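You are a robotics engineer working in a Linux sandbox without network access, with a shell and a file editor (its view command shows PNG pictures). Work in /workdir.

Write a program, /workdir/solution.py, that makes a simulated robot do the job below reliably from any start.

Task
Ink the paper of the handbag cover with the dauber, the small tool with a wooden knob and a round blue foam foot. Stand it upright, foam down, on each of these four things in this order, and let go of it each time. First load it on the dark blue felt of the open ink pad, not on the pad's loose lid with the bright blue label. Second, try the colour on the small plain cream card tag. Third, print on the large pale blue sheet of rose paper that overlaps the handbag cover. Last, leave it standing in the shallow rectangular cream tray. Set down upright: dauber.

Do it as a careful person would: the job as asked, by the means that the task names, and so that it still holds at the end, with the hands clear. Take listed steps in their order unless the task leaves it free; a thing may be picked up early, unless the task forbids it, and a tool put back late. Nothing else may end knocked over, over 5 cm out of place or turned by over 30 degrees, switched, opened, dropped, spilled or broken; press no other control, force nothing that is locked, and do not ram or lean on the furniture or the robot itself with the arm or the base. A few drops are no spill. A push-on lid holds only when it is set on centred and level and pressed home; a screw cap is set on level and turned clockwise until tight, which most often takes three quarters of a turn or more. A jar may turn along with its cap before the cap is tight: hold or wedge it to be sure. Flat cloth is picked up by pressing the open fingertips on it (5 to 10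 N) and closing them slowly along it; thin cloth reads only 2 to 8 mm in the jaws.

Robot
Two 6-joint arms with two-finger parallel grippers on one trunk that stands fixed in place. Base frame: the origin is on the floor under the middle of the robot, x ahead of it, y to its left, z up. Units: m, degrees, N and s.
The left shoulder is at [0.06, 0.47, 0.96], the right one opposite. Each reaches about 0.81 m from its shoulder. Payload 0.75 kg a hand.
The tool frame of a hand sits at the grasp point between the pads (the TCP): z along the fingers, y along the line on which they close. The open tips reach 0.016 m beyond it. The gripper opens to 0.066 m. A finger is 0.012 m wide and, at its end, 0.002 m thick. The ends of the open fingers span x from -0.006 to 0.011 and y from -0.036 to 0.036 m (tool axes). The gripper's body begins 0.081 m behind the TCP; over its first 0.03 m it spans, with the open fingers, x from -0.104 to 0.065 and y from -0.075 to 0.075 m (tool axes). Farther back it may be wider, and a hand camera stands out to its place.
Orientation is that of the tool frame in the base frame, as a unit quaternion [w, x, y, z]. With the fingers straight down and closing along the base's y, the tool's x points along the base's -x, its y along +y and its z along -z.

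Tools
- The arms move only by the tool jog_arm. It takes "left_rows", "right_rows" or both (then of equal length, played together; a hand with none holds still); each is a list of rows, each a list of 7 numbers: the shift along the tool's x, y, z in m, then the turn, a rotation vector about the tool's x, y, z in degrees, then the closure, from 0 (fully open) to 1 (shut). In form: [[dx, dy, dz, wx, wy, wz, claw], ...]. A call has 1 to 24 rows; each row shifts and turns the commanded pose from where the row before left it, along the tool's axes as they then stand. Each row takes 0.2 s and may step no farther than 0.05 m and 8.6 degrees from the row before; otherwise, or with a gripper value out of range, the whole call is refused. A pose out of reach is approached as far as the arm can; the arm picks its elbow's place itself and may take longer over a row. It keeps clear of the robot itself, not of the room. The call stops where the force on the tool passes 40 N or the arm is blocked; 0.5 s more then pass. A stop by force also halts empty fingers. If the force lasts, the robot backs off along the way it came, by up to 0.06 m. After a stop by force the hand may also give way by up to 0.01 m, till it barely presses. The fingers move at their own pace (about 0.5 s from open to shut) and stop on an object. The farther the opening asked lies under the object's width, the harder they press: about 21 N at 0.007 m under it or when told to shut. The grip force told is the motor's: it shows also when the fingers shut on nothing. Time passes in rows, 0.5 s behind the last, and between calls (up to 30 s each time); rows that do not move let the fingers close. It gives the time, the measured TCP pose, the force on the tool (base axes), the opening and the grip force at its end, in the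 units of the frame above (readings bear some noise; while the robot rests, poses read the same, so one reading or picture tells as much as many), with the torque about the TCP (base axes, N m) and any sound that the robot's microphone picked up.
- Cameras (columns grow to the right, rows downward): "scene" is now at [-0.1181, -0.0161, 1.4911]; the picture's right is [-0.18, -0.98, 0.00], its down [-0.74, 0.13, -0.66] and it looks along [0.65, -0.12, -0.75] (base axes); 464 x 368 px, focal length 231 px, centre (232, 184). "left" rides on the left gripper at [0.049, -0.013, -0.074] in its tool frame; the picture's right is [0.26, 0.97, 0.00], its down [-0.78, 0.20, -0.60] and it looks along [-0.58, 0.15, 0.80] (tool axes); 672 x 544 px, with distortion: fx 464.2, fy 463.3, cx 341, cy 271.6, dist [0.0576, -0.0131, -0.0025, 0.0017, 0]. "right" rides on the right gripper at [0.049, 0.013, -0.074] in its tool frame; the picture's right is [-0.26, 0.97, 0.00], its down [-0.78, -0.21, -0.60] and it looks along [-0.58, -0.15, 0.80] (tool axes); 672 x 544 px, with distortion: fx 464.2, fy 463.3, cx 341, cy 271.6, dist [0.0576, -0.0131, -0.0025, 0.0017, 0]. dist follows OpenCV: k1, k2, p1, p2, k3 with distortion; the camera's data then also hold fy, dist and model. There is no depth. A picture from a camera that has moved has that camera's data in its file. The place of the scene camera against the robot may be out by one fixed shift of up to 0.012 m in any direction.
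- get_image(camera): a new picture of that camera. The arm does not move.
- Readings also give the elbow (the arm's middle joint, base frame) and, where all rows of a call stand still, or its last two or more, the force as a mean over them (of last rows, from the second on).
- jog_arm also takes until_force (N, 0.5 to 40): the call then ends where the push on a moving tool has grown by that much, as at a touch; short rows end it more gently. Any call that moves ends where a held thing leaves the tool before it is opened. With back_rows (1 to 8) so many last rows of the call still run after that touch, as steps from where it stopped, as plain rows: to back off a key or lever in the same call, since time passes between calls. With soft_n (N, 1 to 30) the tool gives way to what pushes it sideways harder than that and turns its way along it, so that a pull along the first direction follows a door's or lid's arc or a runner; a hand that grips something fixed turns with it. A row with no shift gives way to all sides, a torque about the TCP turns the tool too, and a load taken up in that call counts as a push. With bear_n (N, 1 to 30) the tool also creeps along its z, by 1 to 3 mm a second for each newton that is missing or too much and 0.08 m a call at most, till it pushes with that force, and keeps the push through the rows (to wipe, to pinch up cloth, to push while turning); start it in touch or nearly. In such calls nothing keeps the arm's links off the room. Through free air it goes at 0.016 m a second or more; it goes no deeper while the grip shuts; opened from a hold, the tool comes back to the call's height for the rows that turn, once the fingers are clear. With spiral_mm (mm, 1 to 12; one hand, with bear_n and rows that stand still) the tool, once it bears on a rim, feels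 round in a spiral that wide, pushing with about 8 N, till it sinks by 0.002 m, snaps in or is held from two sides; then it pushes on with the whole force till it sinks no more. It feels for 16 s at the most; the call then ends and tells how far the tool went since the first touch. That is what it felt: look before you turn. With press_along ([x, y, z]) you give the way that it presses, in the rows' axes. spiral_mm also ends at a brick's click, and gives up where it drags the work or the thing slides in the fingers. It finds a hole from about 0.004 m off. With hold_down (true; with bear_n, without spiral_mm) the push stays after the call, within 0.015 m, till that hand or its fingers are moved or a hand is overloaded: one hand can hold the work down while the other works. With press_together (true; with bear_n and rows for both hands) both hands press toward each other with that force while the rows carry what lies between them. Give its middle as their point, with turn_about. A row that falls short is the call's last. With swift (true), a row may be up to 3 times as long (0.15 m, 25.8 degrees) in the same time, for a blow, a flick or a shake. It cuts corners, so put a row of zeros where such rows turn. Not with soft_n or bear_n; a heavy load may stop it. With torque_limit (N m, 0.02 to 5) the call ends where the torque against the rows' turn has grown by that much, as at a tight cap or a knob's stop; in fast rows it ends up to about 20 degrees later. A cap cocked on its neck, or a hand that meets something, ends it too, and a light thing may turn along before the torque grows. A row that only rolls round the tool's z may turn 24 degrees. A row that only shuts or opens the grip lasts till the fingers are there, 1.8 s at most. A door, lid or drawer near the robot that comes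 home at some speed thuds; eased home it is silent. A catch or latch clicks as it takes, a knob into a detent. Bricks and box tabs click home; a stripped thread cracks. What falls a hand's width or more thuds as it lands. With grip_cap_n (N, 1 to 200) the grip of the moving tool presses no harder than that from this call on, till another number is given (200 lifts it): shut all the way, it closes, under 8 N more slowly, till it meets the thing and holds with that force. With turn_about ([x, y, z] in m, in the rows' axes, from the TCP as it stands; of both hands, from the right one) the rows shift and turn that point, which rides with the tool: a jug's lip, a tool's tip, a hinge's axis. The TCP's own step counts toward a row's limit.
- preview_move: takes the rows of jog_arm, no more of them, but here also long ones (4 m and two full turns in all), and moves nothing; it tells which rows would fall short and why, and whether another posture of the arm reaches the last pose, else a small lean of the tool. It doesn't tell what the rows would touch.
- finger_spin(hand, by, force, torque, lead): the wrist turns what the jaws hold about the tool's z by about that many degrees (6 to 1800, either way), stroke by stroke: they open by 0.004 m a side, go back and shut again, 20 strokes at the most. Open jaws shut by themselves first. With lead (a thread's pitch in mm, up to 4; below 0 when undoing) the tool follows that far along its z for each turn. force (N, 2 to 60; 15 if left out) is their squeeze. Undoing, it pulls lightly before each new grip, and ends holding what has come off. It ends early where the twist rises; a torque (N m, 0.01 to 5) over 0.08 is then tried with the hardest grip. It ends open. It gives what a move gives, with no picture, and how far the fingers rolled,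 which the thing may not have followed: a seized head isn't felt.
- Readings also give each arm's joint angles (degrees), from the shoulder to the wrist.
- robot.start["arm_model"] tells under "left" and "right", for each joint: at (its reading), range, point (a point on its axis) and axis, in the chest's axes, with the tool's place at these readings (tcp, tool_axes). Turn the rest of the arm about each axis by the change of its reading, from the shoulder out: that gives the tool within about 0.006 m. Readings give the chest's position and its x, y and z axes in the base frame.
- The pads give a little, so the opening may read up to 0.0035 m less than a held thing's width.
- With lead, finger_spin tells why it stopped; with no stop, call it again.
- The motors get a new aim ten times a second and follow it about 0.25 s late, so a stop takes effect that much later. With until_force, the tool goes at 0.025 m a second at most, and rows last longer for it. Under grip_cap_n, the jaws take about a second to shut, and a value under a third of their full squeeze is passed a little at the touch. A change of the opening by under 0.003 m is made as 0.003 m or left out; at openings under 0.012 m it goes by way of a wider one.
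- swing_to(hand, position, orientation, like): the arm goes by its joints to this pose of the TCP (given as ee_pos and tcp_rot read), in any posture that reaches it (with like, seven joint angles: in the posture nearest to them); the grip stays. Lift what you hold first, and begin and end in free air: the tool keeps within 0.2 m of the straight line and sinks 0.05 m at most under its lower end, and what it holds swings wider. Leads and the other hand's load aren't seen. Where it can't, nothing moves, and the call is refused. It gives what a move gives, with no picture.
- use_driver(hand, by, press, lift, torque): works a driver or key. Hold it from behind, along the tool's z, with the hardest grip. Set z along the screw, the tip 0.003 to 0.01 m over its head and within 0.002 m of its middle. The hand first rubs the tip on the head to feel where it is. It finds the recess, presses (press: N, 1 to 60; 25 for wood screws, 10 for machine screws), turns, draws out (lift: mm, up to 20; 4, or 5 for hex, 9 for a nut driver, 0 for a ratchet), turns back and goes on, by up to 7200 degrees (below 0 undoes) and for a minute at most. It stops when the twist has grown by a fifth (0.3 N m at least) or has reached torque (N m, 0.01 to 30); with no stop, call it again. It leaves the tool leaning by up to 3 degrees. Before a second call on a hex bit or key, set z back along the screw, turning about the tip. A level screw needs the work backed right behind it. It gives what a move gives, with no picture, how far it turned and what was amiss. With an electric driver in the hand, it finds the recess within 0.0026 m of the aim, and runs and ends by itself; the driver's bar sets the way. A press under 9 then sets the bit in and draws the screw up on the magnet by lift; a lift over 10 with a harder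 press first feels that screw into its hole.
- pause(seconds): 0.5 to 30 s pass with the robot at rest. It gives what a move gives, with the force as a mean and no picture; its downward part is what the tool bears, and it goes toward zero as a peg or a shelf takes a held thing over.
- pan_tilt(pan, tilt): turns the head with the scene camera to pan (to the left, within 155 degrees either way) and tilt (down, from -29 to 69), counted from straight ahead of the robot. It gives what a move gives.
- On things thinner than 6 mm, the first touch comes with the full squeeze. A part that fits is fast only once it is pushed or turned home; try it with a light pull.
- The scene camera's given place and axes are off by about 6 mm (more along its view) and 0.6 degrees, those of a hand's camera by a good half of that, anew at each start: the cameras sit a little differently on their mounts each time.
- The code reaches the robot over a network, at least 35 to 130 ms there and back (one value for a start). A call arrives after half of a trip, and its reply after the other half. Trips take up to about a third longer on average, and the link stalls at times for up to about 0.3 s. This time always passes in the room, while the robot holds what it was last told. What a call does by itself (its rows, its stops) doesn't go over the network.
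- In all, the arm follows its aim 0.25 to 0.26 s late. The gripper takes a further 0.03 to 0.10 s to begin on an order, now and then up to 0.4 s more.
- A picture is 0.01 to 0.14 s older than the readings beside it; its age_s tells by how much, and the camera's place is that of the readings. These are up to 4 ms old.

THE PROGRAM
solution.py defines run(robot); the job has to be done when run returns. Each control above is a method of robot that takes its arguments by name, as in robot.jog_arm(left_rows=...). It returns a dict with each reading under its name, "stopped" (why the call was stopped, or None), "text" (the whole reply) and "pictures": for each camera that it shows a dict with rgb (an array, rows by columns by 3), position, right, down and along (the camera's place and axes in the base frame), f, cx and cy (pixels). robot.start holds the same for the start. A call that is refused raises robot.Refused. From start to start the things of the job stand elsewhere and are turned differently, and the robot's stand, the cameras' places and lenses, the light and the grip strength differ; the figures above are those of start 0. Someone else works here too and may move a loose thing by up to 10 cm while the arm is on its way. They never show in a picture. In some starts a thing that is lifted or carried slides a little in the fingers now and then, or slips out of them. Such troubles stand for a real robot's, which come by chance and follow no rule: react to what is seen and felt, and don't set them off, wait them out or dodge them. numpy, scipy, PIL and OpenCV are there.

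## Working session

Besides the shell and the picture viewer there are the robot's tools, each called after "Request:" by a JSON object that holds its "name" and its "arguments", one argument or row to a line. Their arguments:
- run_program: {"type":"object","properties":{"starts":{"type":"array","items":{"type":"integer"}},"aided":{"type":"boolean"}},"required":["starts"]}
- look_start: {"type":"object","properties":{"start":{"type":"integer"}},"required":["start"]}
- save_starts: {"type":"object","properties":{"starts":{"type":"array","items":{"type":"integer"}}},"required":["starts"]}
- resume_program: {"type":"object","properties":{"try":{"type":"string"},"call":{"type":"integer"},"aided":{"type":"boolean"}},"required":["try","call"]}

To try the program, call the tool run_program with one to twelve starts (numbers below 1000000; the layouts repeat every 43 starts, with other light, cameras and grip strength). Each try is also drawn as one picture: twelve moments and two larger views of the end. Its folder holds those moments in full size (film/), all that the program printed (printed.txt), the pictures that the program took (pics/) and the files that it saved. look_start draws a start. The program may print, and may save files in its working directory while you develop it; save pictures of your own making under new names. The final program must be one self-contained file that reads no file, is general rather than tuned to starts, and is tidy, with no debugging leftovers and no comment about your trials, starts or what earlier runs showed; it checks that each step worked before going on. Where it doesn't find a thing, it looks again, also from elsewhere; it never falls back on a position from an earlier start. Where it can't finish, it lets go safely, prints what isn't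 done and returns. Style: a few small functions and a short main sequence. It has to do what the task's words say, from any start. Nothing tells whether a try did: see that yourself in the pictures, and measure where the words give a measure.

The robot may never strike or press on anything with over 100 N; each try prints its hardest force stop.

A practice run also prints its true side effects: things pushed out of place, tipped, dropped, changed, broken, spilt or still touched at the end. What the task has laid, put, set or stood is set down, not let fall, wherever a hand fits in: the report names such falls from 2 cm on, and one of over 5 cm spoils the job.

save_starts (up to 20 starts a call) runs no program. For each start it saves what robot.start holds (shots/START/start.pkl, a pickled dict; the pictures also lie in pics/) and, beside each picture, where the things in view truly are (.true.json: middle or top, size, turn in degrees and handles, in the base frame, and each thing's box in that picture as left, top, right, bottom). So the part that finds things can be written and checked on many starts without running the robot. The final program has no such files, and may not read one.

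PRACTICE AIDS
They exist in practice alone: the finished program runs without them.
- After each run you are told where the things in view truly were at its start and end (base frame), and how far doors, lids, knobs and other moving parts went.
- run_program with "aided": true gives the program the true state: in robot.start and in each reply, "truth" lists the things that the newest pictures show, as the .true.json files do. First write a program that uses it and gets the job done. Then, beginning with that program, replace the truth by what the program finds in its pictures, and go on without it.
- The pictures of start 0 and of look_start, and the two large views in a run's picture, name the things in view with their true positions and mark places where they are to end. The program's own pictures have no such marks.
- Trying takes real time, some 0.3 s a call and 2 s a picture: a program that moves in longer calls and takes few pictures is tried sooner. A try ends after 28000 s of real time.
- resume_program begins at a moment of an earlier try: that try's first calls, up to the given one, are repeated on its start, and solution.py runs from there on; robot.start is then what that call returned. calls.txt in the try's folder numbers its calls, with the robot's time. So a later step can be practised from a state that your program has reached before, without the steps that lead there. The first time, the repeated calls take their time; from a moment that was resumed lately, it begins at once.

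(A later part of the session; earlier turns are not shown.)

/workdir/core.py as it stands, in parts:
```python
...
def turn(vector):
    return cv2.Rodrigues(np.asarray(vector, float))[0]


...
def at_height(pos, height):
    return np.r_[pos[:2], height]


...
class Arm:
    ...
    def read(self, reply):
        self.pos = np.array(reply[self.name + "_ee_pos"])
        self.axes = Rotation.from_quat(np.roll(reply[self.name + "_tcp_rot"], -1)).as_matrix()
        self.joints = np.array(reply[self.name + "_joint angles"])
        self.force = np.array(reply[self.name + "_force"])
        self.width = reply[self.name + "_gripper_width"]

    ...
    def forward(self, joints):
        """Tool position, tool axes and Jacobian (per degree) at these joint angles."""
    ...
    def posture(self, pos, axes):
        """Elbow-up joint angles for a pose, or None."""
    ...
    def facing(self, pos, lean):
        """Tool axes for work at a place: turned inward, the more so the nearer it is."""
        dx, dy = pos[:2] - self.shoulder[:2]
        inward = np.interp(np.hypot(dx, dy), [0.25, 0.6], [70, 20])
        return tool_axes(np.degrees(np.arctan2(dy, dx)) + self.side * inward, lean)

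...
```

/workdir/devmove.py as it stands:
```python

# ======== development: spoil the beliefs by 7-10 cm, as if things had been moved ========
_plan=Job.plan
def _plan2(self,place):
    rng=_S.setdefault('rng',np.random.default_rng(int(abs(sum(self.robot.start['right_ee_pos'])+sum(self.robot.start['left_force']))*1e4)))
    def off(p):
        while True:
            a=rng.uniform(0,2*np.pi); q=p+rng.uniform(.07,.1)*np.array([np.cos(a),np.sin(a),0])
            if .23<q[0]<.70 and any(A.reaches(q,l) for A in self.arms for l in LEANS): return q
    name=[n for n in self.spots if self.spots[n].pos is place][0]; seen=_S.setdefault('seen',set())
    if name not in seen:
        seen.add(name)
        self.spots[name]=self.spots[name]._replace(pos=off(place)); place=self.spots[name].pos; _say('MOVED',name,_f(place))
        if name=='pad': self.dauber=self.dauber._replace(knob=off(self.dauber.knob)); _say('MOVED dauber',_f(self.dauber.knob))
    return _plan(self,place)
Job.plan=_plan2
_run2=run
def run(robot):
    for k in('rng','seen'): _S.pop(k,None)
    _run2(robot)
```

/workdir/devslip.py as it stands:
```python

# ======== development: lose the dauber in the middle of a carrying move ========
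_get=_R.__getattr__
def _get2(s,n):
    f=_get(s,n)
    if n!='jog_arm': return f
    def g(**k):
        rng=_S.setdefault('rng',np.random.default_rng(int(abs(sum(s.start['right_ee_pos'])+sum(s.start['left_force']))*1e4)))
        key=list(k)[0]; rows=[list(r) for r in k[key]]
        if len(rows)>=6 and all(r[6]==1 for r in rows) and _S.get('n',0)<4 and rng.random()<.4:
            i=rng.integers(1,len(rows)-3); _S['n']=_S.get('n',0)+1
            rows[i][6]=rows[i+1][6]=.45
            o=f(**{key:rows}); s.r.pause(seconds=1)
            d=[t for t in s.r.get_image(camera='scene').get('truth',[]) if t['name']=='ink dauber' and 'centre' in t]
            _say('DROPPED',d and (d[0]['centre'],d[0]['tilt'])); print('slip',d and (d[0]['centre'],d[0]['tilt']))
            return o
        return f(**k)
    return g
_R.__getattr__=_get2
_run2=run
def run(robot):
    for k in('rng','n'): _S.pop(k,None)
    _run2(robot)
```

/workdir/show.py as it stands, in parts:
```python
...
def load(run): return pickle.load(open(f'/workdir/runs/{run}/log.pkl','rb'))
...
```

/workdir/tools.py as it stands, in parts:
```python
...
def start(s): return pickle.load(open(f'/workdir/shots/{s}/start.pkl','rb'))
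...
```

Request:
{"name": "run_program", "arguments": {
  "starts": [55,60,61,62,63,64],
  "aided": true
}}

```text
start 55: the program ran to its end; ended at 752 s after 594 calls; force stops 0; side effects: dauber tipped; picture: runs/015_start55/film.png
truly, at the start (base frame, m): ink dauber middle [0.569, -0.158, 0.783], turned -97.0 degrees; ink pad middle [0.268, 0.067, 0.756], turned 14.0 degrees; card tag middle [0.336, 0.175, 0.75], turned -33.0 degrees; rose paper middle [0.568, 0.197, 0.751], its own corners [[0.452, 0.253, 0.75], [0.477, 0.107, 0.75], [0.684, 0.142, 0.75], [0.659, 0.288, 0.751]], 100% lying open; scrap tray top [0.248, -0.265, 0.753], turned -79.0 degrees; card tag middle [0.515, -0.435, 0.75], turned -84.0 degrees; card tag middle [0.51, -0.6, 0.75], turned -81.0 degrees; eraser middle [0.545, -0.355, 0.756], turned -20.0 degrees; scrap tray middle [0.248, -0.265, 0.762], turned 9.0 degrees; green card leaf middle [0.66, -0.472, 0.764], turned to 158.0 degrees (shut 180.0, open 0.0); bone folder middle [0.485, -0.234, 0.753], turned -76.0 degrees; folded card middle [0.66, -0.475, 0.75], turned -87.0 degrees; rubber stamp middle [0.59, -0.275, 0.763], turned -78.0 degrees; brayer middle [0.547, -0.04, 0.753], turned -77.0 degrees; yellow card leaf middle [0.665, -0.597, 0.764], turned to 158.0 degrees (shut 180.0, open 0.0); handbag cover middle [0.591, 0.225, 0.75], turned -80.0 degrees
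truly, at the end (base frame, m): ink dauber middle [0.445, 0.076, 0.764], turned -139.0 degrees; ink pad middle [0.268, 0.068, 0.756], turned 15.0 degrees; card tag middle [0.336, 0.175, 0.75], turned -33.0 degrees; rose paper middle [0.574, 0.201, 0.751], its own corners [[0.456, 0.251, 0.75], [0.487, 0.107, 0.75], [0.692, 0.15, 0.75], [0.661, 0.295, 0.751]], 100% lying open; scrap tray top [0.248, -0.265, 0.753], turned -79.0 degrees; card tag middle [0.51, -0.6, 0.75], turned -81.0 degrees; card tag middle [0.515, -0.435, 0.75], turned -84.0 degrees; eraser middle [0.545, -0.355, 0.756], turned -20.0 degrees; emery board middle [0.625, 0.506, 0.751], turned -89.0 degrees; bare handbag cover middle [0.53, 0.726, 0.75], turned -92.0 degrees; handbag cover back panel middle [0.569, 0.347, 0.757], turned to -7.8 degrees (shut 90.0, open 0.0); scrap tray middle [0.248, -0.265, 0.762], turned 9.0 degrees; green card leaf middle [0.66, -0.472, 0.764], turned to 158.0 degrees (shut 180.0, open 0.0); yellow card leaf middle [0.665, -0.597, 0.764], turned to 158.0 degrees (shut 180.0, open 0.0); folded card middle [0.665, -0.6, 0.75], turned -95.0 degrees; bone folder middle [0.485, -0.234, 0.753], turned -76.0 degrees
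truly, parts that move: green card leaf turns from 180 (shut) to 0 (open) degrees: 158 at the start, 158 to 158 on the way, 158 at the end; yellow card leaf turns from 180 (shut) to 0 (open) degrees: 158 at the start, 158 to 158 on the way, 158 at the end; handbag cover back panel turns from 90 (shut) to 0 (open) degrees: -7.8 at the start, -7.8 to -7.8 on the way, -7.8 at the end; handbag cover spine turns from 90 (shut) to 0 (open) degrees: -0.4 at the start, -0.4 to -0.4 on the way, -0.4 at the end; brayer roller turns from 0 (shut) to 360 (open) degrees: 0 at the start, 0 to 0 on the way, 0 at the end; handbag cover top strip turns from 90 (shut) to 0 (open) degrees: 97.9 at the start, 97.9 to 97.9 on the way, 97.9 at the end
slip ([0.271, 0.019, 0.771], 111)
On the way to the tag: the dauber is not in the fingers
slip ([0.413, 0.106, 0.764], 94)
On the way to the tag: the dauber is not in the fingers
slip ([0.509, 0.154, 0.783], 0)
On the way to the tray: the dauber is not in the fingers
slip ([0.451, 0.063, 0.764], 94)
On the way to the tray: the dauber is not in the fingers
On the way to the tray: it found no way there; nothing moved
On the way to the tray: it found no way there; nothing moved
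On the way to the tray: it found no way there; nothing moved
On the way to the tray: it found no way there; nothing moved
On the way to the tray: the dauber is not in the fingers
Not done: standing the dauber on the tray
pad:1(0 4 39) tag:1(-2 6 33) paper:1(-8 -1 33) t 752.3

start 60: the program ran to its end; ended at 465 s after 320 calls; force stops 0; side effects: dauber tipped; picture: runs/015_start60/film.png
truly, at the start (base frame, m): ink dauber middle [0.649, -0.256, 0.783], turned 134.0 degrees; ink pad middle [0.291, -0.022, 0.756], turned -101.0 degrees; card tag middle [0.296, 0.139, 0.75], turned -67.0 degrees; rose paper middle [0.568, 0.147, 0.751], its own corners [[0.452, 0.203, 0.75], [0.477, 0.057, 0.75], [0.684, 0.092, 0.75], [0.659, 0.238, 0.751]], 100% lying open; scrap tray top [0.298, -0.188, 0.753], turned -77.0 degrees; scrap tray middle [0.298, -0.188, 0.762], turned 11.0 degrees; handbag cover middle [0.591, 0.175, 0.75], turned -80.0 degrees; handbag cover spine middle [0.58, 0.238, 0.751], turned to -0.4 degrees (shut 90.0, open 0.0); bone folder middle [0.485, -0.284, 0.753], turned -76.0 degrees; handbag cover back panel middle [0.569, 0.297, 0.757], turned to -7.8 degrees (shut 90.0, open 0.0); brayer middle [0.547, -0.09, 0.753], turned -78.0 degrees; handbag cover flap middle [0.565, 0.322, 0.75], turned to 90.3 degrees (shut 90.0, open 0.0); brayer roller middle [0.597, -0.079, 0.761], turned to 0.0 degrees (shut 0.0, open 360.0)
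truly, at the end (base frame, m): ink dauber middle [0.293, -0.185, 0.768], turned -57.0 degrees; ink pad middle [0.291, -0.022, 0.756], turned -101.0 degrees; card tag middle [0.296, 0.139, 0.75], turned -67.0 degrees; rose paper middle [0.565, 0.144, 0.751], its own corners [[0.45, 0.203, 0.75], [0.471, 0.056, 0.75], [0.679, 0.086, 0.75], [0.658, 0.232, 0.751]], 100% lying open; scrap tray top [0.281, -0.194, 0.753], turned -84.0 degrees; card tag middle [0.515, -0.485, 0.75], turned -84.0 degrees; card tag middle [0.51, -0.65, 0.75], turned -81.0 degrees; eraser middle [0.545, -0.405, 0.756], turned -20.0 degrees; bare handbag cover middle [0.53, 0.676, 0.75], turned -92.0 degrees; bone folder middle [0.485, -0.284, 0.753], turned -76.0 degrees; emery board middle [0.625, 0.456, 0.751], turned -89.0 degrees; bare handbag cover spine middle [0.532, 0.74, 0.75], turned to 0.0 degrees (shut 90.0, open 0.0); rubber stamp middle [0.59, -0.325, 0.763], turned -78.0 degrees; green card leaf middle [0.66, -0.522, 0.764], turned to 158.0 degrees (shut 180.0, open 0.0); handbag cover back panel middle [0.569, 0.297, 0.757], turned to -7.9 degrees (shut 90.0, open 0.0); scrap tray middle [0.281, -0.194, 0.762], turned 4.0 degrees
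truly, parts that move: handbag cover spine turns from 90 (shut) to 0 (open) degrees: -0.4 at the start, -0.4 to -0.3 on the way, -0.3 at the end; handbag cover back panel turns from 90 (shut) to 0 (open) degrees: -7.8 at the start, -7.9 to -7.8 on the way, -7.9 at the end; handbag cover flap turns from 90 (shut) to 0 (open) degrees: 90.3 at the start, 90.3 to 90.3 on the way, 90.3 at the end; brayer roller turns from 0 (shut) to 360 (open) degrees: 0 at the start, 0 to 0 on the way, 0 at the end; bare handbag cover spine turns from 90 (shut) to 0 (open) degrees: 0 at the start, 0 to 0 on the way, 0 at the end; bare handbag cover back panel turns from 90 (shut) to 0 (open) degrees: 0 at the start, 0 to 0 on the way, 0 at the end; green card leaf turns from 180 (shut) to 0 (open) degrees: 158 at the start, 158 to 158 on the way, 158 at the end; yellow card leaf turns from 180 (shut) to 0 (open) degrees: 158 at the start, 158 to 158 on the way, 158 at the end
slip ([0.487, 0.131, 0.764], 94)
On the way to the tray: the dauber is not in the fingers
slip ([0.333, -0.175, 0.768], 94)
On the way to the tray: the dauber is not in the fingers
On the way to the tray: the dauber is not in the fingers
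On the way to the tray: the dauber is not in the fingers
On the way to the tray: the dauber is not in the fingers
On the way to the tray: the dauber is not in the fingers
On the way to the tray: the dauber is not in the fingers
Not done: standing the dauber on the tray
pad:1(4 0 39) tag:1(3 0 33) paper:1(-2 -4 33) t 465.4

start 61: the program ran to its end; ended at 466 s after 337 calls; force stops 0; side effects: dauber tipped; picture: runs/015_start61/film.png
truly, at the start (base frame, m): ink dauber middle [0.674, -0.2, 0.783], turned 124.0 degrees; ink pad middle [0.449, -0.015, 0.756], turned -119.0 degrees; card tag middle [0.319, 0.052, 0.75], turned -49.0 degrees; rose paper middle [0.618, 0.197, 0.751], its own corners [[0.502, 0.253, 0.75], [0.527, 0.107, 0.75], [0.734, 0.142, 0.75], [0.709, 0.288, 0.751]], 100% lying open; scrap tray top [0.286, -0.122, 0.753], turned 135.0 degrees; scrap tray middle [0.286, -0.122, 0.762], turned -137.0 degrees; card tag middle [0.56, -0.6, 0.75], turned -81.0 degrees
truly, at the end (base frame, m): ink dauber middle [0.497, 0.224, 0.764], turned 26.0 degrees; ink pad middle [0.451, -0.017, 0.756], turned -117.0 degrees; card tag middle [0.313, 0.057, 0.75], turned -49.0 degrees; rose paper middle [0.619, 0.197, 0.751], its own corners [[0.502, 0.252, 0.75], [0.528, 0.106, 0.75], [0.735, 0.142, 0.75], [0.709, 0.288, 0.751]], 100% lying open; scrap tray top [0.286, -0.122, 0.753], turned 135.0 degrees; card tag middle [0.56, -0.6, 0.75], turned -81.0 degrees; card tag middle [0.565, -0.435, 0.75], turned -84.0 degrees; eraser middle [0.595, -0.355, 0.756], turned -20.0 degrees; bare handbag cover middle [0.58, 0.726, 0.75], turned -92.0 degrees; handbag cover back panel middle [0.619, 0.347, 0.757], turned to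 -7.8 degrees (shut 90.0, open 0.0); emery board middle [0.675, 0.506, 0.751], turned -89.0 degrees; bone folder middle [0.535, -0.234, 0.753], turned -76.0 degrees; green card leaf middle [0.71, -0.472, 0.764], turned to 158.0 degrees (shut 180.0, open 0.0); bare handbag cover spine middle [0.582, 0.79, 0.75], turned to 0.0 degrees (shut 90.0, open 0.0); yellow card leaf middle [0.715, -0.597, 0.764], turned to 158.0 degrees (shut 180.0, open 0.0); handbag cover spine middle [0.63, 0.288, 0.75], turned to -0.4 degrees (shut 90.0, open 0.0)
truly, parts that move: handbag cover back panel turns from 90 (shut) to 0 (open) degrees: -7.8 at the start, -7.8 to -7.8 on the way, -7.8 at the end; bare handbag cover spine turns from 90 (shut) to 0 (open) degrees: 0 at the start, 0 to 0 on the way, 0 at the end; handbag cover spine turns from 90 (shut) to 0 (open) degrees: -0.4 at the start, -0.4 to -0.4 on the way, -0.4 at the end; green card leaf turns from 180 (shut) to 0 (open) degrees: 158 at the start, 158 to 158 on the way, 158 at the end; yellow card leaf turns from 180 (shut) to 0 (open) degrees: 158 at the start, 158 to 158 on the way, 158 at the end; brayer roller turns from 0 (shut) to 360 (open) degrees: 0 at the start, 0 to 0 on the way, 0 at the end; handbag cover top strip turns from 90 (shut) to 0 (open) degrees: 97.9 at the start, 97.9 to 97.9 on the way, 97.9 at the end
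slip ([0.349, 0.029, 0.765], 95)
On the way to the paper: the dauber is not in the fingers
On the way to the paper: it found no way there; nothing moved
slip ([0.348, 0.04, 0.765], 95)
On the way to the paper: the dauber is not in the fingers
On the way to the paper: stopped in row 1 (right hand): the held thing left the tool; the commanded pose is now the measured one
slip ([0.483, 0.225, 0.764], 94)
On the way to the paper: the dauber is not in the fingers
slip ([0.486, 0.225, 0.764], 94)
On the way to the paper: the dauber is not in the fingers
On the way to the paper: it found no way there; nothing moved
On the way to the paper: it found no way there; nothing moved
Not done: standing the dauber on the paper, tray
pad:1(-3 5 39) tag:1(-2 -3 33) t 465.8

start 62: the program ran to its end; ended at 373 s after 309 calls; force stops 0; side effects: none; picture: runs/015_start62/film.png
truly, at the start (base frame, m): ink dauber middle [0.681, -0.3, 0.783], turned -126.0 degrees; ink pad middle [0.433, -0.002, 0.756], turned 0.0 degrees; card tag middle [0.328, -0.045, 0.75], turned -115.0 degrees; rose paper middle [0.618, 0.097, 0.751], its own corners [[0.502, 0.153, 0.75], [0.527, 0.007, 0.75], [0.734, 0.042, 0.75], [0.709, 0.188, 0.751]], 100% lying open; scrap tray top [0.295, -0.284, 0.753], turned -31.0 degrees; scrap tray middle [0.295, -0.284, 0.762], turned 57.0 degrees; bone folder middle [0.535, -0.334, 0.753], turned -76.0 degrees; brayer middle [0.597, -0.14, 0.753], turned -77.0 degrees; handbag cover middle [0.641, 0.125, 0.75], turned -80.0 degrees; handbag cover spine middle [0.63, 0.188, 0.751], turned to -0.4 degrees (shut 90.0, open 0.0); brayer roller middle [0.647, -0.128, 0.761], turned to 0.0 degrees (shut 0.0, open 360.0); eraser middle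 [0.595, -0.455, 0.756], turned -20.0 degrees; handbag cover back panel middle [0.619, 0.247, 0.757], turned to -7.8 degrees (shut 90.0, open 0.0); rubber stamp middle [0.64, -0.375, 0.763], turned -78.0 degrees; card tag middle [0.565, -0.535, 0.75], turned -84.0 degrees; pencil middle [0.707, -0.114, 0.754], turned -62.0 degrees
truly, at the end (base frame, m): ink dauber middle [0.291, -0.291, 0.787], turned -57.0 degrees; ink pad middle [0.433, -0.002, 0.756], turned 0.0 degrees; card tag middle [0.328, -0.046, 0.75], turned -115.0 degrees; rose paper middle [0.619, 0.097, 0.751], its own corners [[0.503, 0.153, 0.75], [0.528, 0.007, 0.75], [0.735, 0.042, 0.75], [0.71, 0.188, 0.751]], 100% lying open; scrap tray top [0.294, -0.289, 0.753], turned -31.0 degrees; card tag middle [0.565, -0.535, 0.75], turned -84.0 degrees; scrap tray middle [0.294, -0.289, 0.762], turned 57.0 degrees; eraser middle [0.595, -0.455, 0.756], turned -20.0 degrees; bare handbag cover middle [0.58, 0.626, 0.75], turned -92.0 degrees; bone folder middle [0.535, -0.334, 0.753], turned -76.0 degrees; card tag middle [0.56, -0.7, 0.75], turned -81.0 degrees; bare handbag cover spine middle [0.582, 0.69, 0.75], turned to 0.0 degrees (shut 90.0, open 0.0); rubber stamp middle [0.64, -0.375, 0.763], turned -78.0 degrees; bare handbag cover back panel middle [0.584, 0.751, 0.75], turned to 0.0 degrees (shut 90.0, open 0.0); emery board middle [0.675, 0.406, 0.751], turned -89.0 degrees; green card leaf middle [0.71, -0.572, 0.764], turned to 158.0 degrees (shut 180.0, open 0.0)
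truly, parts that move: handbag cover spine turns from 90 (shut) to 0 (open) degrees: -0.4 at the start, -0.4 to -0.4 on the way, -0.4 at the end; brayer roller turns from 0 (shut) to 360 (open) degrees: 0 at the start, 0 to 0 on the way, 0 at the end; handbag cover back panel turns from 90 (shut) to 0 (open) degrees: -7.8 at the start, -7.8 to -7.8 on the way, -7.8 at the end; green card leaf turns from 180 (shut) to 0 (open) degrees: 158 at the start, 158 to 158 on the way, 158 at the end; bare handbag cover spine turns from 90 (shut) to 0 (open) degrees: 0 at the start, 0 to 0 on the way, 0 at the end; bare handbag cover back panel turns from 90 (shut) to 0 (open) degrees: 0 at the start, 0 to 0 on the way, 0 at the end; yellow card leaf turns from 180 (shut) to 0 (open) degrees: 158 at the start, 158 to 158 on the way, 158 at the end
slip ([0.368, -0.18, 0.764], 94)
On the way to the tag: the dauber is not in the fingers
slip ([0.366, -0.183, 0.764], 94)
On the way to the tag: the dauber is not in the fingers
slip ([0.366, -0.184, 0.764], 94)
On the way to the tag: the dauber is not in the fingers
slip ([0.365, -0.184, 0.764], 94)
On the way to the tag: the dauber is not in the fingers
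Done
pad:1(-1 2 39) tag:1(2 1 33) paper:1(-7 0 33) tray:1(-3 -2 25) t 372.8

start 63: the program ran to its end; ended at 383 s after 306 calls; force stops 0; side effects: none; picture: runs/015_start63/film.png
truly, at the start (base frame, m): ink dauber middle [0.669, -0.202, 0.783], turned 81.0 degrees; ink pad middle [0.432, -0.049, 0.756], turned 0.0 degrees; card tag middle [0.327, 0.16, 0.75], turned 94.0 degrees; rose paper middle [0.668, 0.147, 0.751], its own corners [[0.552, 0.203, 0.75], [0.577, 0.057, 0.75], [0.784, 0.092, 0.75], [0.759, 0.238, 0.751]], 100% lying open; scrap tray top [0.336, -0.209, 0.753], turned -114.0 degrees; card tag middle [0.61, -0.65, 0.75], turned -81.0 degrees; scrap tray middle [0.336, -0.209, 0.762], turned -26.0 degrees
truly, at the end (base frame, m): ink dauber middle [0.331, -0.21, 0.787], turned 89.0 degrees; ink pad middle [0.432, -0.049, 0.756], turned 0.0 degrees; card tag middle [0.326, 0.171, 0.75], turned 97.0 degrees; rose paper middle [0.668, 0.147, 0.751], its own corners [[0.552, 0.203, 0.75], [0.577, 0.057, 0.75], [0.784, 0.092, 0.75], [0.759, 0.238, 0.751]], 100% lying open; scrap tray top [0.336, -0.209, 0.753], turned -114.0 degrees; card tag middle [0.615, -0.485, 0.75], turned -84.0 degrees; card tag middle [0.61, -0.65, 0.75], turned -81.0 degrees; eraser middle [0.645, -0.405, 0.756], turned -20.0 degrees; scrap tray middle [0.336, -0.209, 0.762], turned -26.0 degrees; bare handbag cover middle [0.63, 0.676, 0.75], turned -92.0 degrees; bone folder middle [0.585, -0.284, 0.753], turned -76.0 degrees; bare handbag cover spine middle [0.632, 0.74, 0.75], turned to 0.0 degrees (shut 90.0, open 0.0); emery board middle [0.725, 0.456, 0.751], turned -89.0 degrees; rubber stamp middle [0.69, -0.325, 0.763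], turned -78.0 degrees
truly, parts that move: handbag cover top strip turns from 90 (shut) to 0 (open) degrees: 97.9 at the start, 97.9 to 97.9 on the way, 97.9 at the end; bare handbag cover spine turns from 90 (shut) to 0 (open) degrees: 0 at the start, 0 to 0 on the way, 0 at the end; handbag cover flap turns from 90 (shut) to 0 (open) degrees: 90.3 at the start, 90.3 to 90.3 on the way, 90.3 at the end; handbag cover back panel turns from 90 (shut) to 0 (open) degrees: -7.8 at the start, -7.8 to -7.8 on the way, -7.8 at the end; handbag cover spine turns from 90 (shut) to 0 (open) degrees: -0.4 at the start, -0.4 to -0.4 on the way, -0.4 at the end; green card leaf turns from 180 (shut) to 0 (open) degrees: 158 at the start, 158 to 158 on the way, 158 at the end; brayer roller turns from 0 (shut) to 360 (open) degrees: 0 at the start, 0 to 0 on the way, 0 at the end; bare handbag cover back panel turns from 90 (shut) to 0 (open) degrees: 0 at the start, 0 to 0 on the way, 0 at the end
slip ([0.35, 0.149, 0.765], 95)
On the way to the tag: the dauber is not in the fingers
slip ([0.355, 0.147, 0.765], 95)
On the way to the tag: the dauber is not in the fingers
slip ([0.356, 0.141, 0.765], 95)
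On the way to the tag: the dauber is not in the fingers
slip ([0.357, 0.134, 0.765], 95)
On the way to the tag: the dauber is not in the fingers
Done
pad:1(2 4 39) tag:1(8 1 33) paper:1(2 2 35) tray:1(-5 -1 25) t 383.4

start 64: the program ran to its end; ended at 412 s after 321 calls; force stops 0; side effects: none; picture: runs/015_start64/film.png
truly, at the start (base frame, m): ink dauber middle [0.641, -0.292, 0.783], turned 6.0 degrees; ink pad middle [0.307, -0.119, 0.756], turned -88.0 degrees; card tag middle [0.261, 0.074, 0.75], turned -77.0 degrees; rose paper middle [0.568, 0.097, 0.751], its own corners [[0.452, 0.153, 0.75], [0.477, 0.007, 0.75], [0.684, 0.042, 0.75], [0.659, 0.188, 0.751]], 100% lying open; scrap tray top [0.387, -0.299, 0.753], turned -159.0 degrees; bone folder middle [0.485, -0.334, 0.753], turned -76.0 degrees; scrap tray middle [0.387, -0.299, 0.762], turned -71.0 degrees; rubber stamp middle [0.59, -0.375, 0.763], turned -78.0 degrees; eraser middle [0.545, -0.455, 0.756], turned -20.0 degrees; handbag cover middle [0.591, 0.125, 0.75], turned -80.0 degrees; handbag cover spine middle [0.58, 0.188, 0.751], turned to -0.4 degrees (shut 90.0, open 0.0); rubber stamp middle [0.655, -0.395, 0.763], turned -98.0 degrees; card tag middle [0.515, -0.535, 0.75], turned -84.0 degrees; handbag cover back panel middle [0.569, 0.247, 0.757], turned to -7.8 degrees (shut 90.0, open 0.0); brayer middle [0.547, -0.14, 0.753], turned -78.0 degrees; glue jar lid middle [0.66, -0.214, 0.756], turned -90.0 degrees
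truly, at the end (base frame, m): ink dauber middle [0.383, -0.296, 0.787], turned -122.0 degrees; ink pad middle [0.307, -0.119, 0.756], turned -88.0 degrees; card tag middle [0.261, 0.074, 0.75], turned -77.0 degrees; rose paper middle [0.568, 0.097, 0.751], its own corners [[0.452, 0.153, 0.75], [0.477, 0.007, 0.75], [0.684, 0.042, 0.75], [0.659, 0.188, 0.751]], 100% lying open; scrap tray top [0.387, -0.299, 0.753], turned -159.0 degrees; card tag middle [0.515, -0.535, 0.75], turned -84.0 degrees; eraser middle [0.545, -0.455, 0.756], turned -20.0 degrees; bare handbag cover middle [0.53, 0.626, 0.75], turned -92.0 degrees; scrap tray middle [0.387, -0.299, 0.762], turned -71.0 degrees; bone folder middle [0.485, -0.334, 0.753], turned -76.0 degrees; card tag middle [0.51, -0.7, 0.75], turned -81.0 degrees; rubber stamp middle [0.59, -0.375, 0.763], turned -78.0 degrees; emery board middle [0.625, 0.406, 0.751], turned -89.0 degrees; green card leaf middle [0.66, -0.572, 0.764], turned to 158.0 degrees (shut 180.0, open 0.0); folded card middle [0.66, -0.575, 0.75], turned -87.0 degrees; rubber stamp middle [0.655, -0.395, 0.763], turned -98.0 degrees
truly, parts that move: handbag cover spine turns from 90 (shut) to 0 (open) degrees: -0.4 at the start, -0.4 to -0.3 on the way, -0.3 at the end; handbag cover back panel turns from 90 (shut) to 0 (open) degrees: -7.8 at the start, -7.9 to -7.8 on the way, -7.9 at the end; brayer roller turns from 0 (shut) to 360 (open) degrees: 0 at the start, 0 to 0 on the way, 0 at the end; green card leaf turns from 180 (shut) to 0 (open) degrees: 158 at the start, 158 to 158 on the way, 158 at the end; yellow card leaf turns from 180 (shut) to 0 (open) degrees: 158 at the start, 158 to 158 on the way, 158 at the end
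slip ([0.371, -0.01, 0.764], 94)
On the way to the tray: the dauber is not in the fingers
On the way to the tray: stopped in row 4 (left hand): the held thing left the tool; the commanded pose is now the measured one
slip ([0.45, -0.1, 0.764], 94)
On the way to the tray: the dauber is not in the fingers
Done
pad:1(-2 -4 39) tag:1(4 1 33) paper:1(0 3 33) tray:1(-4 3 25) t 411.9
```

```bash
cd /workdir; cp tmp/core_v4.py solution.py; cp core.py tmp/core_v7.py
flt(){ cut -c1-125 | sed 's/ \[[-0-9. ]*\]$//; s/<function.*//'; }
for s in 55 61 57; do r=015; [ $s = 57 ] && r=014; echo "=== $s"; grep -n "swing\|>> recover\|find_room\|grip 0 at\|DROPPED\|STOPPED" runs/${r}_start$s/out.txt | flt | tail -n 34; done
```

```text
=== 55
290: 291.4    left grip 0 at (323 176 797) err  F [ 0.7  0.  -3. ] w 0.0204 
326: 319.8    left grip 0 at (560 188 794) err  F [-11.7   5.1   4.1] w 0.0195 
329: 321.5    find_room  -> (400 76 750)
332: 324.6 DROPPED ([0.509, 0.154, 0.783], 0)
333: 324.6 >> recover 
385: 373.9    left grip 0 at (499 142 792) err  F [-1.6  1.3  5.6] w 0.0192 
388: 375.5    find_room  -> (388 80 750)
413: 410.8    right grip 0 at (394 86 791) err  F [1.3 2.4 3.1] w 0.0198 
416: 416.6 DROPPED ([0.451, 0.063, 0.764], 94)
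417: 416.6 >> recover 
496: 484.5    find_room  -> (380 -92 750)
499: 489.1    left swing (432 44 960) at (430 48 952) err  F [-11.4  17.2  -2. ] w 0.0501 
515: 503.5    left grip 0 at (472 49 773) err  F [ 13.5 -18.4  -3.2] w 0.0219 
518: 507.0 >> recover 
531: 529.1    left swing (360 520 960) at (360 521 952) err  F [12.7  6.8 -2.8] w 0.0501 
547: 540.2    find_room  -> (380 -92 750)
550: 545.0    left swing (448 61 960) at (447 64 952) err  F [-12.   18.1  -4.5] w 0.0501 
565: 562.5    left grip 0 at (468 42 775) err  F [ 14.2 -19.   -1.7] w 0.0228 
568: 566.1 >> recover 
580: 586.8    left swing (360 520 960) at (361 521 952) err  F [14.   6.5 -2.1] w 0.0498 
596: 598.0    find_room  -> (380 -92 750)
599: 603.0    left swing (445 61 960) at (443 66 952) err  F [-12.5  14.8  -1.6] w 0.0498 
614: 619.7    left grip 0 at (460 45 771) err  F [-1.   3.3 -0.6] w 0.0231 
617: 623.4 >> recover 
631: 645.1    left swing (360 520 960) at (361 521 952) err  F [13.6  5.8 -2.2] w 0.0501 
647: 656.2    find_room  -> (380 -92 750)
650: 661.2    left swing (448 66 960) at (446 71 952) err  F [-11.2  15.   -2.1] w 0.0501 
664: 679.2    left grip 0 at (468 48 769) err  F [ 4.9 -6.7 -2.6] w 0.0228 
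667: 683.0 >> recover 
681: 709.1    left swing (360 520 960) at (360 521 952) err  F [13.1  5.6 -3.7] w 0.0498 
697: 720.2    find_room  -> (380 -92 750)
700: 725.2    left swing (454 68 960) at (452 72 952) err  F [-11.8  15.5  -3.2] w 0.0498 
714: 743.5 >> recover 
718: 751.3    left swing (360 520 960) at (360 520 952) err  F [12.3  5.5 -2.4] w 0.0498 
=== 61
1:   2.6    left swing (360 520 1000) at (360 519 992) err  F [12.1  7.1  2.4] w 0.0661 
4:   8.8    right swing (360 -520 1000) at (361 -522 993) err  F [ 9.8 -7.6  1.2] w 0.0661 
33:  30.4    right grip 0 at (675 -205 793) err  F [16.8  5.5  3.9] w 0.0185 
73:  66.5    right grip 0 at (451 -14 811) err  F [ 1.4  3.3 -1.4] w 0.0193 
113: 104.2    left grip 0 at (318 48 803) err  F [-4.4  6.6  5.5] w 0.0205 
117: 110.0 DROPPED ([0.349, 0.029, 0.765], 95)
118: 110.0 >> recover 
168: 159.4    find_room  -> (448 80 750)
184: 176.6    right grip 0 at (356 0 779) err  F [-3.6 -4.2 -0.2] w 0.0232 
187: 180.2 >> recover 
214: 213.7    find_room  -> (452 84 750)
229: 233.0    right grip 0 at (356 2 776) err  F [-12.  -12.4   5.6] w 0.0232 
230: 234.8 DROPPED ([0.348, 0.04, 0.765], 95)
231: 234.8 >> recover 
251: 254.8    find_room  -> (448 80 750)
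265: 270.3    right grip 0 at (350 7 776) err  F [11.8 13.7 -1.6] w 0.0232 
267: 273.1 STOPPED time_s: 273.1
276: 273.1 >> recover 
302: 294.9    left grip 0 at (342 50 803) err  F [-7.   9.   4.5] w 0.0205 
306: 300.7 DROPPED ([0.483, 0.225, 0.764], 94)
307: 300.7 >> recover 
327: 318.9    find_room  -> (432 76 750)
345: 342.7    left grip 0 at (472 245 772) err  F [ 7.1 -4.2 -3.1] w 0.0234 
346: 344.8 DROPPED ([0.486, 0.225, 0.764], 94)
347: 344.8 >> recover 
367: 362.1    find_room  -> (432 76 750)
382: 382.4    left grip 0 at (472 247 770) err  F [13.3 -3.2 -2.8] w 0.0232 
386: 387.3 >> recover 
414: 418.3    find_room  -> (432 76 750)
430: 440.2    left grip 0 at (480 246 772) err  F [13.  -3.4 -2.4] w 0.0236 
434: 444.9 >> recover 
=== 57
1:   2.4    left swing (360 520 1000) at (360 519 992) err  F [12.7  7.   1.4] w 0.0659 
4:   8.5    right swing (360 -520 1000) at (359 -522 992) err  F [ 9.9 -7.8  1.6] w 0.0659 
38:  30.4    right grip 0 at (660 -129 800) err  F [-9.  -3.7  4. ] w 0.0202 
80:  67.8    left grip 0 at (412 37 817) err  F [-9.7  8.2  4.5] w 0.0208 
84:  73.0 DROPPED
86:  77.3 >> recover 
117: 105.1    right swing (677 -271 960) at (674 -273 950) err  F [-23.2  -6.5  -2.3] w 0.0659 
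153: 134.0    find_room  -> (344 -76 750)
172: 161.4    right grip 0 at (376 -29 764) err  F [-1.9  1.7  8.7] w 0.023 
175: 165.4 >> recover 
206: 196.9    find_room  -> (352 100 750)
223: 218.4    right grip 0 at (358 -42 771) err  F [12.1 12.3 -2.6] w 0.0237 
227: 223.0 >> recover 
258: 256.8    find_room  -> (344 88 750)
276: 284.5    right grip 0 at (368 -26 768) err  F [-7.9 -7.6  5. ] w 0.0218 
279: 288.1 >> recover 
310: 320.8    find_room  -> (340 -92 750)
327: 344.4    right grip 0 at (369 -32 770) err  F [12.1 12.2 -2.8] w 0.023 
329: 348.4 STOPPED time_s: 348.4
338: 348.4 >> recover 
377: 383.7    find_room  -> (352 -40 750)
388: 391.0 >> recover 
411: 408.7    find_room  -> (352 -40 750)
428: 431.3    right grip 0 at (560 -68 773) err  F [13.6  8.6 -1.1] w 0.0234 
451: 457.7    find_room  -> (344 88 750)
467: 480.1    left grip 0 at (358 -31 775) err  F [ 2.1 -3.8 -3.3] w 0.023 
471: 484.8 >> recover 
```

```bash
cd /workdir; flt(){ cut -c1-135 | sed 's/ \[[-0-9. ]*\]$//; s/<function.*//'; }
awk '/DROPPED/{n++} n>=2' runs/015_start60/out.txt | grep -v "find_spot\|move (360\|scene\|try_step\|>> locate" | flt | head -52; grep -B14 "STOPPED" runs/015_start64/out.txt | flt;  grep -B6 "STOPPED" runs/015_start61/out.txt | flt
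```

```text
 257.1 DROPPED ([0.333, -0.175, 0.768], 94)
 257.1 >> recover 
 260.8    right grip 0.050 at (304 -174 850) err  F [-8.8 -7.   1.5] w 0.0498 
 262.0    right move (304 -174 920) at (306 -173 920) err (2 1 -0) F [ -1.1   0.  -11.5] w 0.0498
 268.6    right grip 0.066 at (359 -521 1000) err  F [-8.5  5.8 -4.1] w 0.0658 
 271.1    right move (312 -214 960) at (310 -216 960) err (-2 -2 -0) F [-10.9  -6.9  -0.9] w 0.0658
 271.1 PIC 39 right true dauber ('(333 -175 768)', 94)
 271.1    dauber_fits  (304 -175 803) 0.200 False -> [0.417 [(341 -144 787) (59 4 998)]] [0.101 [(322 -106 807) (-23 27 999)]]
 271.1    dauber_fits  (304 -175 763) 0.200 True -> [0.867 [(342 -141 773) (140 989 52)]] [0.168 [(302 -83 767) (-992 -120 -40)]]
 271.1 >> pick_up_fallen 
 274.3    find_room  -> (380 48 750)
 274.3 >> pick  
 275.9    right grip 0.050 at (365 -523 1000) err  F [-8.7  7.5 -4. ] w 0.0498 
 278.4    right swing (339 -158 960) at (338 -161 954) err  F [-12.7 -19.   -4.5] w 0.0498 
 279.9    right move (339 -158 871) at (338 -157 874) err (-2 1 3) F [1.9 3.6 5.5] w 0.0498
 279.9 PIC 41 right true dauber ('(333 -175 768)', 94)
 279.9    dauber_fits  (342 -141 773) 0.150 True -> [1.008 [(324 -151 770) (106 986 -125)]] [0.134 [(320 -185 752) (66 -998 14)]]
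 281.8    right move (322 -169 812) at (321 -167 811) err (-1 2 -0) F [2.8 4.2 4.3] w 0.0498
 281.8 PIC 42 right true dauber ('(333 -175 768)', 94)
 281.8    dauber_fits  (324 -151 770) 0.150 True -> [1.046 [(330 -152 760) (163 975 -149)]] [0.235 [(328 -187 756) (42 -999 23)]]
 283.5    right move (331 -148 796) at (332 -149 795) err (1 -1 -1) F [-12.6 -16.8   3.3] w 0.0498
 284.6    right move (332 -149 785) at (332 -150 785) err (0 -1 0) F [ -8.7 -12.8   5.2] w 0.0498
 287.8    right lower_to_touch 0.760 at (333 -150 782) err  F [-10.4 -14.5  14. ] w 0.05 
 288.7    right move (333 -150 787) at (332 -151 782) err (-1 -1 -5) F [12.5 16.6 -9.1] w 0.0498
 289.5    right move (333 -150 787) at (333 -150 786) err (0 -1 -1) F [ 7.5 11.  -9.4] w 0.0498
 291.2 >> recover 
 292.8    right grip 0.050 at (333 -150 790) err  F [ 8.3 11.3 -6.7] w 0.0495 
 294.7    right move (333 -150 920) at (334 -148 921) err (1 1 1) F [ -1.   -2.2 -10. ] w 0.0495
 295.9    right move (334 -148 970) at (333 -148 970) err (-0 0 -0) F [-1.  -1.8 -9.1] w 0.0495
 298.5    right swing (360 -520 960) at (360 -520 953) err  F [12.4 -7.9  0. ] w 0.0495 
 303.9    right grip 0.066 at (359 -522 1005) err  F [ 3.4 -2.2 -5. ] w 0.066 
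 306.3    right move (337 -189 960) at (334 -192 961) err (-2 -2 1) F [-11.1  -7.3  -0.7] w 0.066
 306.3 PIC 44 right true dauber ('(307 -200 768)', 94)
 306.3    dauber_fits  (333 -149 803) 0.200 False -> [0.348 [(329 -178 800) (178 -19 984)]] [0.247 [(318 -183 792) (-137 -171 976)]]
 306.3    dauber_fits  (333 -149 763) 0.200 True -> [0.984 [(328 -177 758) (759 625 -182)]] [0.228 [(304 -202 755) (-799 -598 -58)]]
 306.3 >> pick_up_fallen 
 309.7    find_room  -> (380 48 750)
 309.7 >> pick  
 311.1    right grip 0.050 at (361 -523 1001) err  F [-8.6  7.8 -5.2] w 0.05 
 318.4    right move (315 -188 920) at (313 -185 917) err (-2 3 -3) F [-13.9 -13.6  -1.7] w 0.05
 319.7    right move (315 -188 861) at (314 -190 862) err (-1 -1 1) F [2.9 3.7 6.8] w 0.05
 319.7 PIC 46 right true dauber ('(307 -200 768)', 94)
 319.7    dauber_fits  (328 -177 758) 0.150 True -> [0.880 [(318 -179 758) (760 627 -168)]] [0.197 [(288 -198 754) (-710 -703 22)]]
 321.5    right move (305 -190 800) at (305 -192 801) err (0 -1 1) F [2.7 2.3 5.6] w 0.05
 321.5 PIC 47 right true dauber ('(307 -200 768)', 94)
 321.5    dauber_fits  (318 -179 758) 0.150 True -> [0.839 [(322 -182 763) (767 631 -114)]] [0.265 [(298 -209 759) (-789 -610 -69)]]
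 323.0    right move (325 -179 799) at (325 -180 795) err (1 -0 -4) F [-14.1 -13.9   2.4] w 0.05
 323.9    right move (325 -179 799) at (325 -179 795) err (0 1 -4) F [ 4.3  3.3 -5.7] w 0.05
 324.7    right move (325 -179 799) at (325 -178 797) err (0 1 -2) F [ 8.4  8.3 -8.5] w 0.05
 325.8    right move (325 -178 787) at (324 -180 788) err (-1 -1 1) F [ 0.6 -1.2  5.5] w 0.05
 328.9    right lower_to_touch 0.763 at (324 -179 783) err  F [-1.6 -1.9 12.6] w 0.0502 
 329.8    right move (324 -179 788) at (326 -177 788) err (2 2 0) F [14.  14.8 -6.5] w 0.05
 213.1    left move (368 -3 873) at (370 -1 877) err (3 2 4) F [ 1.7 -3.2  6. ] w 0.0501
 213.1 PIC 34 left true dauber ('(371 -10 764)', 94)
 213.1    dauber_fits  (367 15 774) 0.150 True -> [1.007 [(370 14 764) (-60 989 -134)]] [0.087 [(372 -13 769) (241 -968 -64)]]
 214.8    left move (371 -3 806) at (370 -2 804) err (-1 1 -2) F [ 3.6 -2.1  5.5] w 0.0501
 214.8 PIC 35 left true dauber ('(371 -10 764)', 94)
 214.8    dauber_fits  (370 14 764) 0.150 True -> [0.979 [(372 13 764) (-61 980 -188)]] [0.188 [(376 -19 745) (-23 -998 -50)]]
 216.3    left move (372 16 800) at (369 18 796) err (-3 2 -4) F [ 11.7 -14.   -7.6] w 0.0501
 217.2    left move (372 16 800) at (369 18 800) err (-3 2 -1) F [ 12.4 -13.2  -7.6] w 0.0501
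 218.0    left move (372 16 800) at (372 16 802) err (0 0 2) F [-10.3  11.    4.4] w 0.0501
 219.0    left move (372 16 792) at (372 16 794) err (1 -1 3) F [-5.   6.6  4.7] w 0.0501
 229.6    left lower_to_touch 0.764 at (373 15 766) err  F [-10.2  13.7  12.1] w 0.0506 
 230.4    left move (373 15 772) at (374 15 772) err (1 0 0) F [-2.   2.3 -8.2] w 0.0501
 231.8    left grip 0 at (374 15 773) err  F [-1.3  0.6 -3.2] w 0.0235 
 233.7    left move (374 15 848) at (375 13 852) err (1 -2 4) F [-0.5  0.9 -8.6] w 0.0235
 235.6 STOPPED time_s: 235.6
 264.8    right move (355 8 779) at (353 8 779) err (-2 0 -0) F [3.4 4.5 4.9] w 0.0499
 265.9    right move (353 8 769) at (352 6 770) err (-1 -3 1) F [-1.6 -3.3  9. ] w 0.05
 267.9    right lower_to_touch 0.743 at (353 6 770) err  F [ -5.4 -10.4  17. ] w 0.0506 
 268.8    right move (353 6 775) at (350 6 775) err (-3 1 0) F [12.6 14.1 -8.3] w 0.0499
 270.3    right grip 0 at (350 7 776) err  F [11.8 13.7 -1.6] w 0.0232 
 272.1    right move (350 7 848) at (354 10 854) err (3 3 5) F [-1.8 -2.2 -8.5] w 0.0245
 273.1 STOPPED time_s: 273.1
```

```bash
cd /workdir; cat > tmp/t_sw.py <<'E'
import sys,re,pickle,numpy as np
sys.path.insert(0,'/workdir')
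import core as C, show
from types import SimpleNamespace as NS
st=pickle.load(open('/workdir/shots/0/start.pkl','rb')); A={n:C.Arm(NS(start=st),n) for n in('left','right')}
for run in ['014_start57','014_start59','014_start55']+['015_start%d'%s for s in(55,60,61,62,63,64)]:
    L=show.load(run); T=open(f'/workdir/runs/{run}/out.txt').read().split('\n'); fall=False
    for i,l in enumerate(T):
        if 'pick_up_fallen' in l and '>> pick_up' in l: fall=True
        if 'try_step' in l: fall=False
        if 'find_room' in l: room=np.array(list(map(float,re.search(r'\((.*)\)',l)[1].split())))/1000
        m=re.search(r'PIC (\d+)',l)
        if m: k=int(m[1])
        m=re.search(r'(left|right) move \(.* 970\) at \((.*?)\)',l)
        if fall and m and 'w 0.02' in l and ('swing' in T[i+1] or 'recover' in T[i+1]):
            a=A[m[1]]; p=np.array(list(map(float,m[2].split())))/1000; j0=a.posture(p,L[k][3][1])
            ax=a.facing(room,62)@C.turn(np.pi*C.UP); j1=a.posture(C.at_height(room,.96),ax)
            if j0 is None or j1 is None: print(run,'none'); continue
            P=np.array([a.forward(j)[0] for j in np.linspace(j0,j1,30)])
            print(run[-2:],m[1][0],'OK ' if 'swing' in T[i+1] else 'REF',j0.round().astype(int),j1.round().astype(int),'zmin %.3f'%P[:,2].min())
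E
python tmp/t_sw.py; python - <<'E'
import pickle;st=pickle.load(open('/workdir/shots/0/start.pkl','rb'));print(st['arm_model']['left'])
E
```

```text
57 r REF [ 51  20   0  84  14  49 152] [  37   13    0  116   87   45 -118] zmin 0.953
57 r REF [ 47  19   0  86  25  55 125] [ 56  32   0  84  78  24 -91] zmin 0.960
57 r REF [ 48  23   0  80  24  56 128] [ 56  29   0  88  82  24 -96] zmin 0.960
57 l REF [ 53  31   0  66  21  60 135] [  36   12    0  117   86   47 -118] zmin 0.960
59 r OK  [ 29  34   0  62  10 113  20] [ 48  31   0  85  79  24 -92] zmin 0.944
55 l OK  [ 54  40   0  52 -12 116 -24] [  35   16    0  111   89   39 -114] zmin 0.933
55 r OK  [ 59  15   0  92  22  50 134] [ 51  32   0  83  78  24 -90] zmin 0.960
55 l OK  [33 27  0 74 30 81 85] [  40   26    0   95   88   24 -102] zmin 0.960
55 l REF [  52   33    0   63  -21   62 -134] [ 53  33   0  82  77  24 -89] zmin 0.940
55 l REF [  53   34    0   63  -23   62 -131] [ 53  33   0  82  77  24 -89] zmin 0.936
55 l REF [  52   30    0   68  -18   57 -141] [ 53  33   0  82  77  24 -89] zmin 0.946
55 l REF [  51   30    0   68  -19   57 -140] [ 53  33   0  82  77  24 -89] zmin 0.944
60 l OK  [  47   21    0   83  -22   54 -133] [  40   18    0  107   90   35 -112] zmin 0.929
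61 r REF [ 50  28   0  72  25  62 123] [ 48  38   0  73  68  25 -80] zmin 0.960
61 l REF [ 20   9   0 101  24  49 129] [  34   18    0  107   90   35 -112] zmin 0.960
61 l REF [ 20  11   0  99  25  50 127] [  34   18    0  107   90   35 -112] zmin 0.960
62 r OK  [ 60   5   0 106 -32  65 -91] [  54   24    0   97   90   26 -105] zmin 0.923
63 l OK  [ 57  36   0  58 -15 112 -30] [  44   17    0  109   90   38 -114] zmin 0.930
64 r OK  [30 30  0 68 30 79 93] [  49   24    0   97   90   25 -104] zmin 0.960
{'at': [42.77, 16.89, 0.0, 85.24, 0.06, 78.55, 42.68], 'range': [[-175.0, 175.0], [-104.0, 70.0], [0.0, 0.0], [2.0, 178.0], [-175.0, 175.0], [-105.0, 126.0], [-175.0, 175.0]], 'point': [[0.06, 0.47, -0.048], [0.06, 0.47, 0.0], [0.06, 0.47, 0.0], [0.1658, 0.3721, 0.2698], [0.3094, 0.2393, 0.2277], [0.3811, 0.1729, 0.2067], [0.3801, 0.1737, 0.102]], 'axis': [[0.0, 0.0, -1.0], [0.6791, 0.7341, 0.0], [0.0, 0.0, 0.0], [0.6791, 0.7341, 0.0], [-0.7177, 0.6639, 0.2101], [0.6789, 0.7342, -0.0011], [0.0094, -0.0072, 0.9999]], 'slides': [False, False, False, False, False, False, False], 'tcp': [0.3793, 0.1744, 0.007], 'tool_axes': [[-1.0, 0.0005, 0.0086], [0.0006, 1.0, 0.0072], [-0.0086, 0.0072, -0.9999]]}
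```

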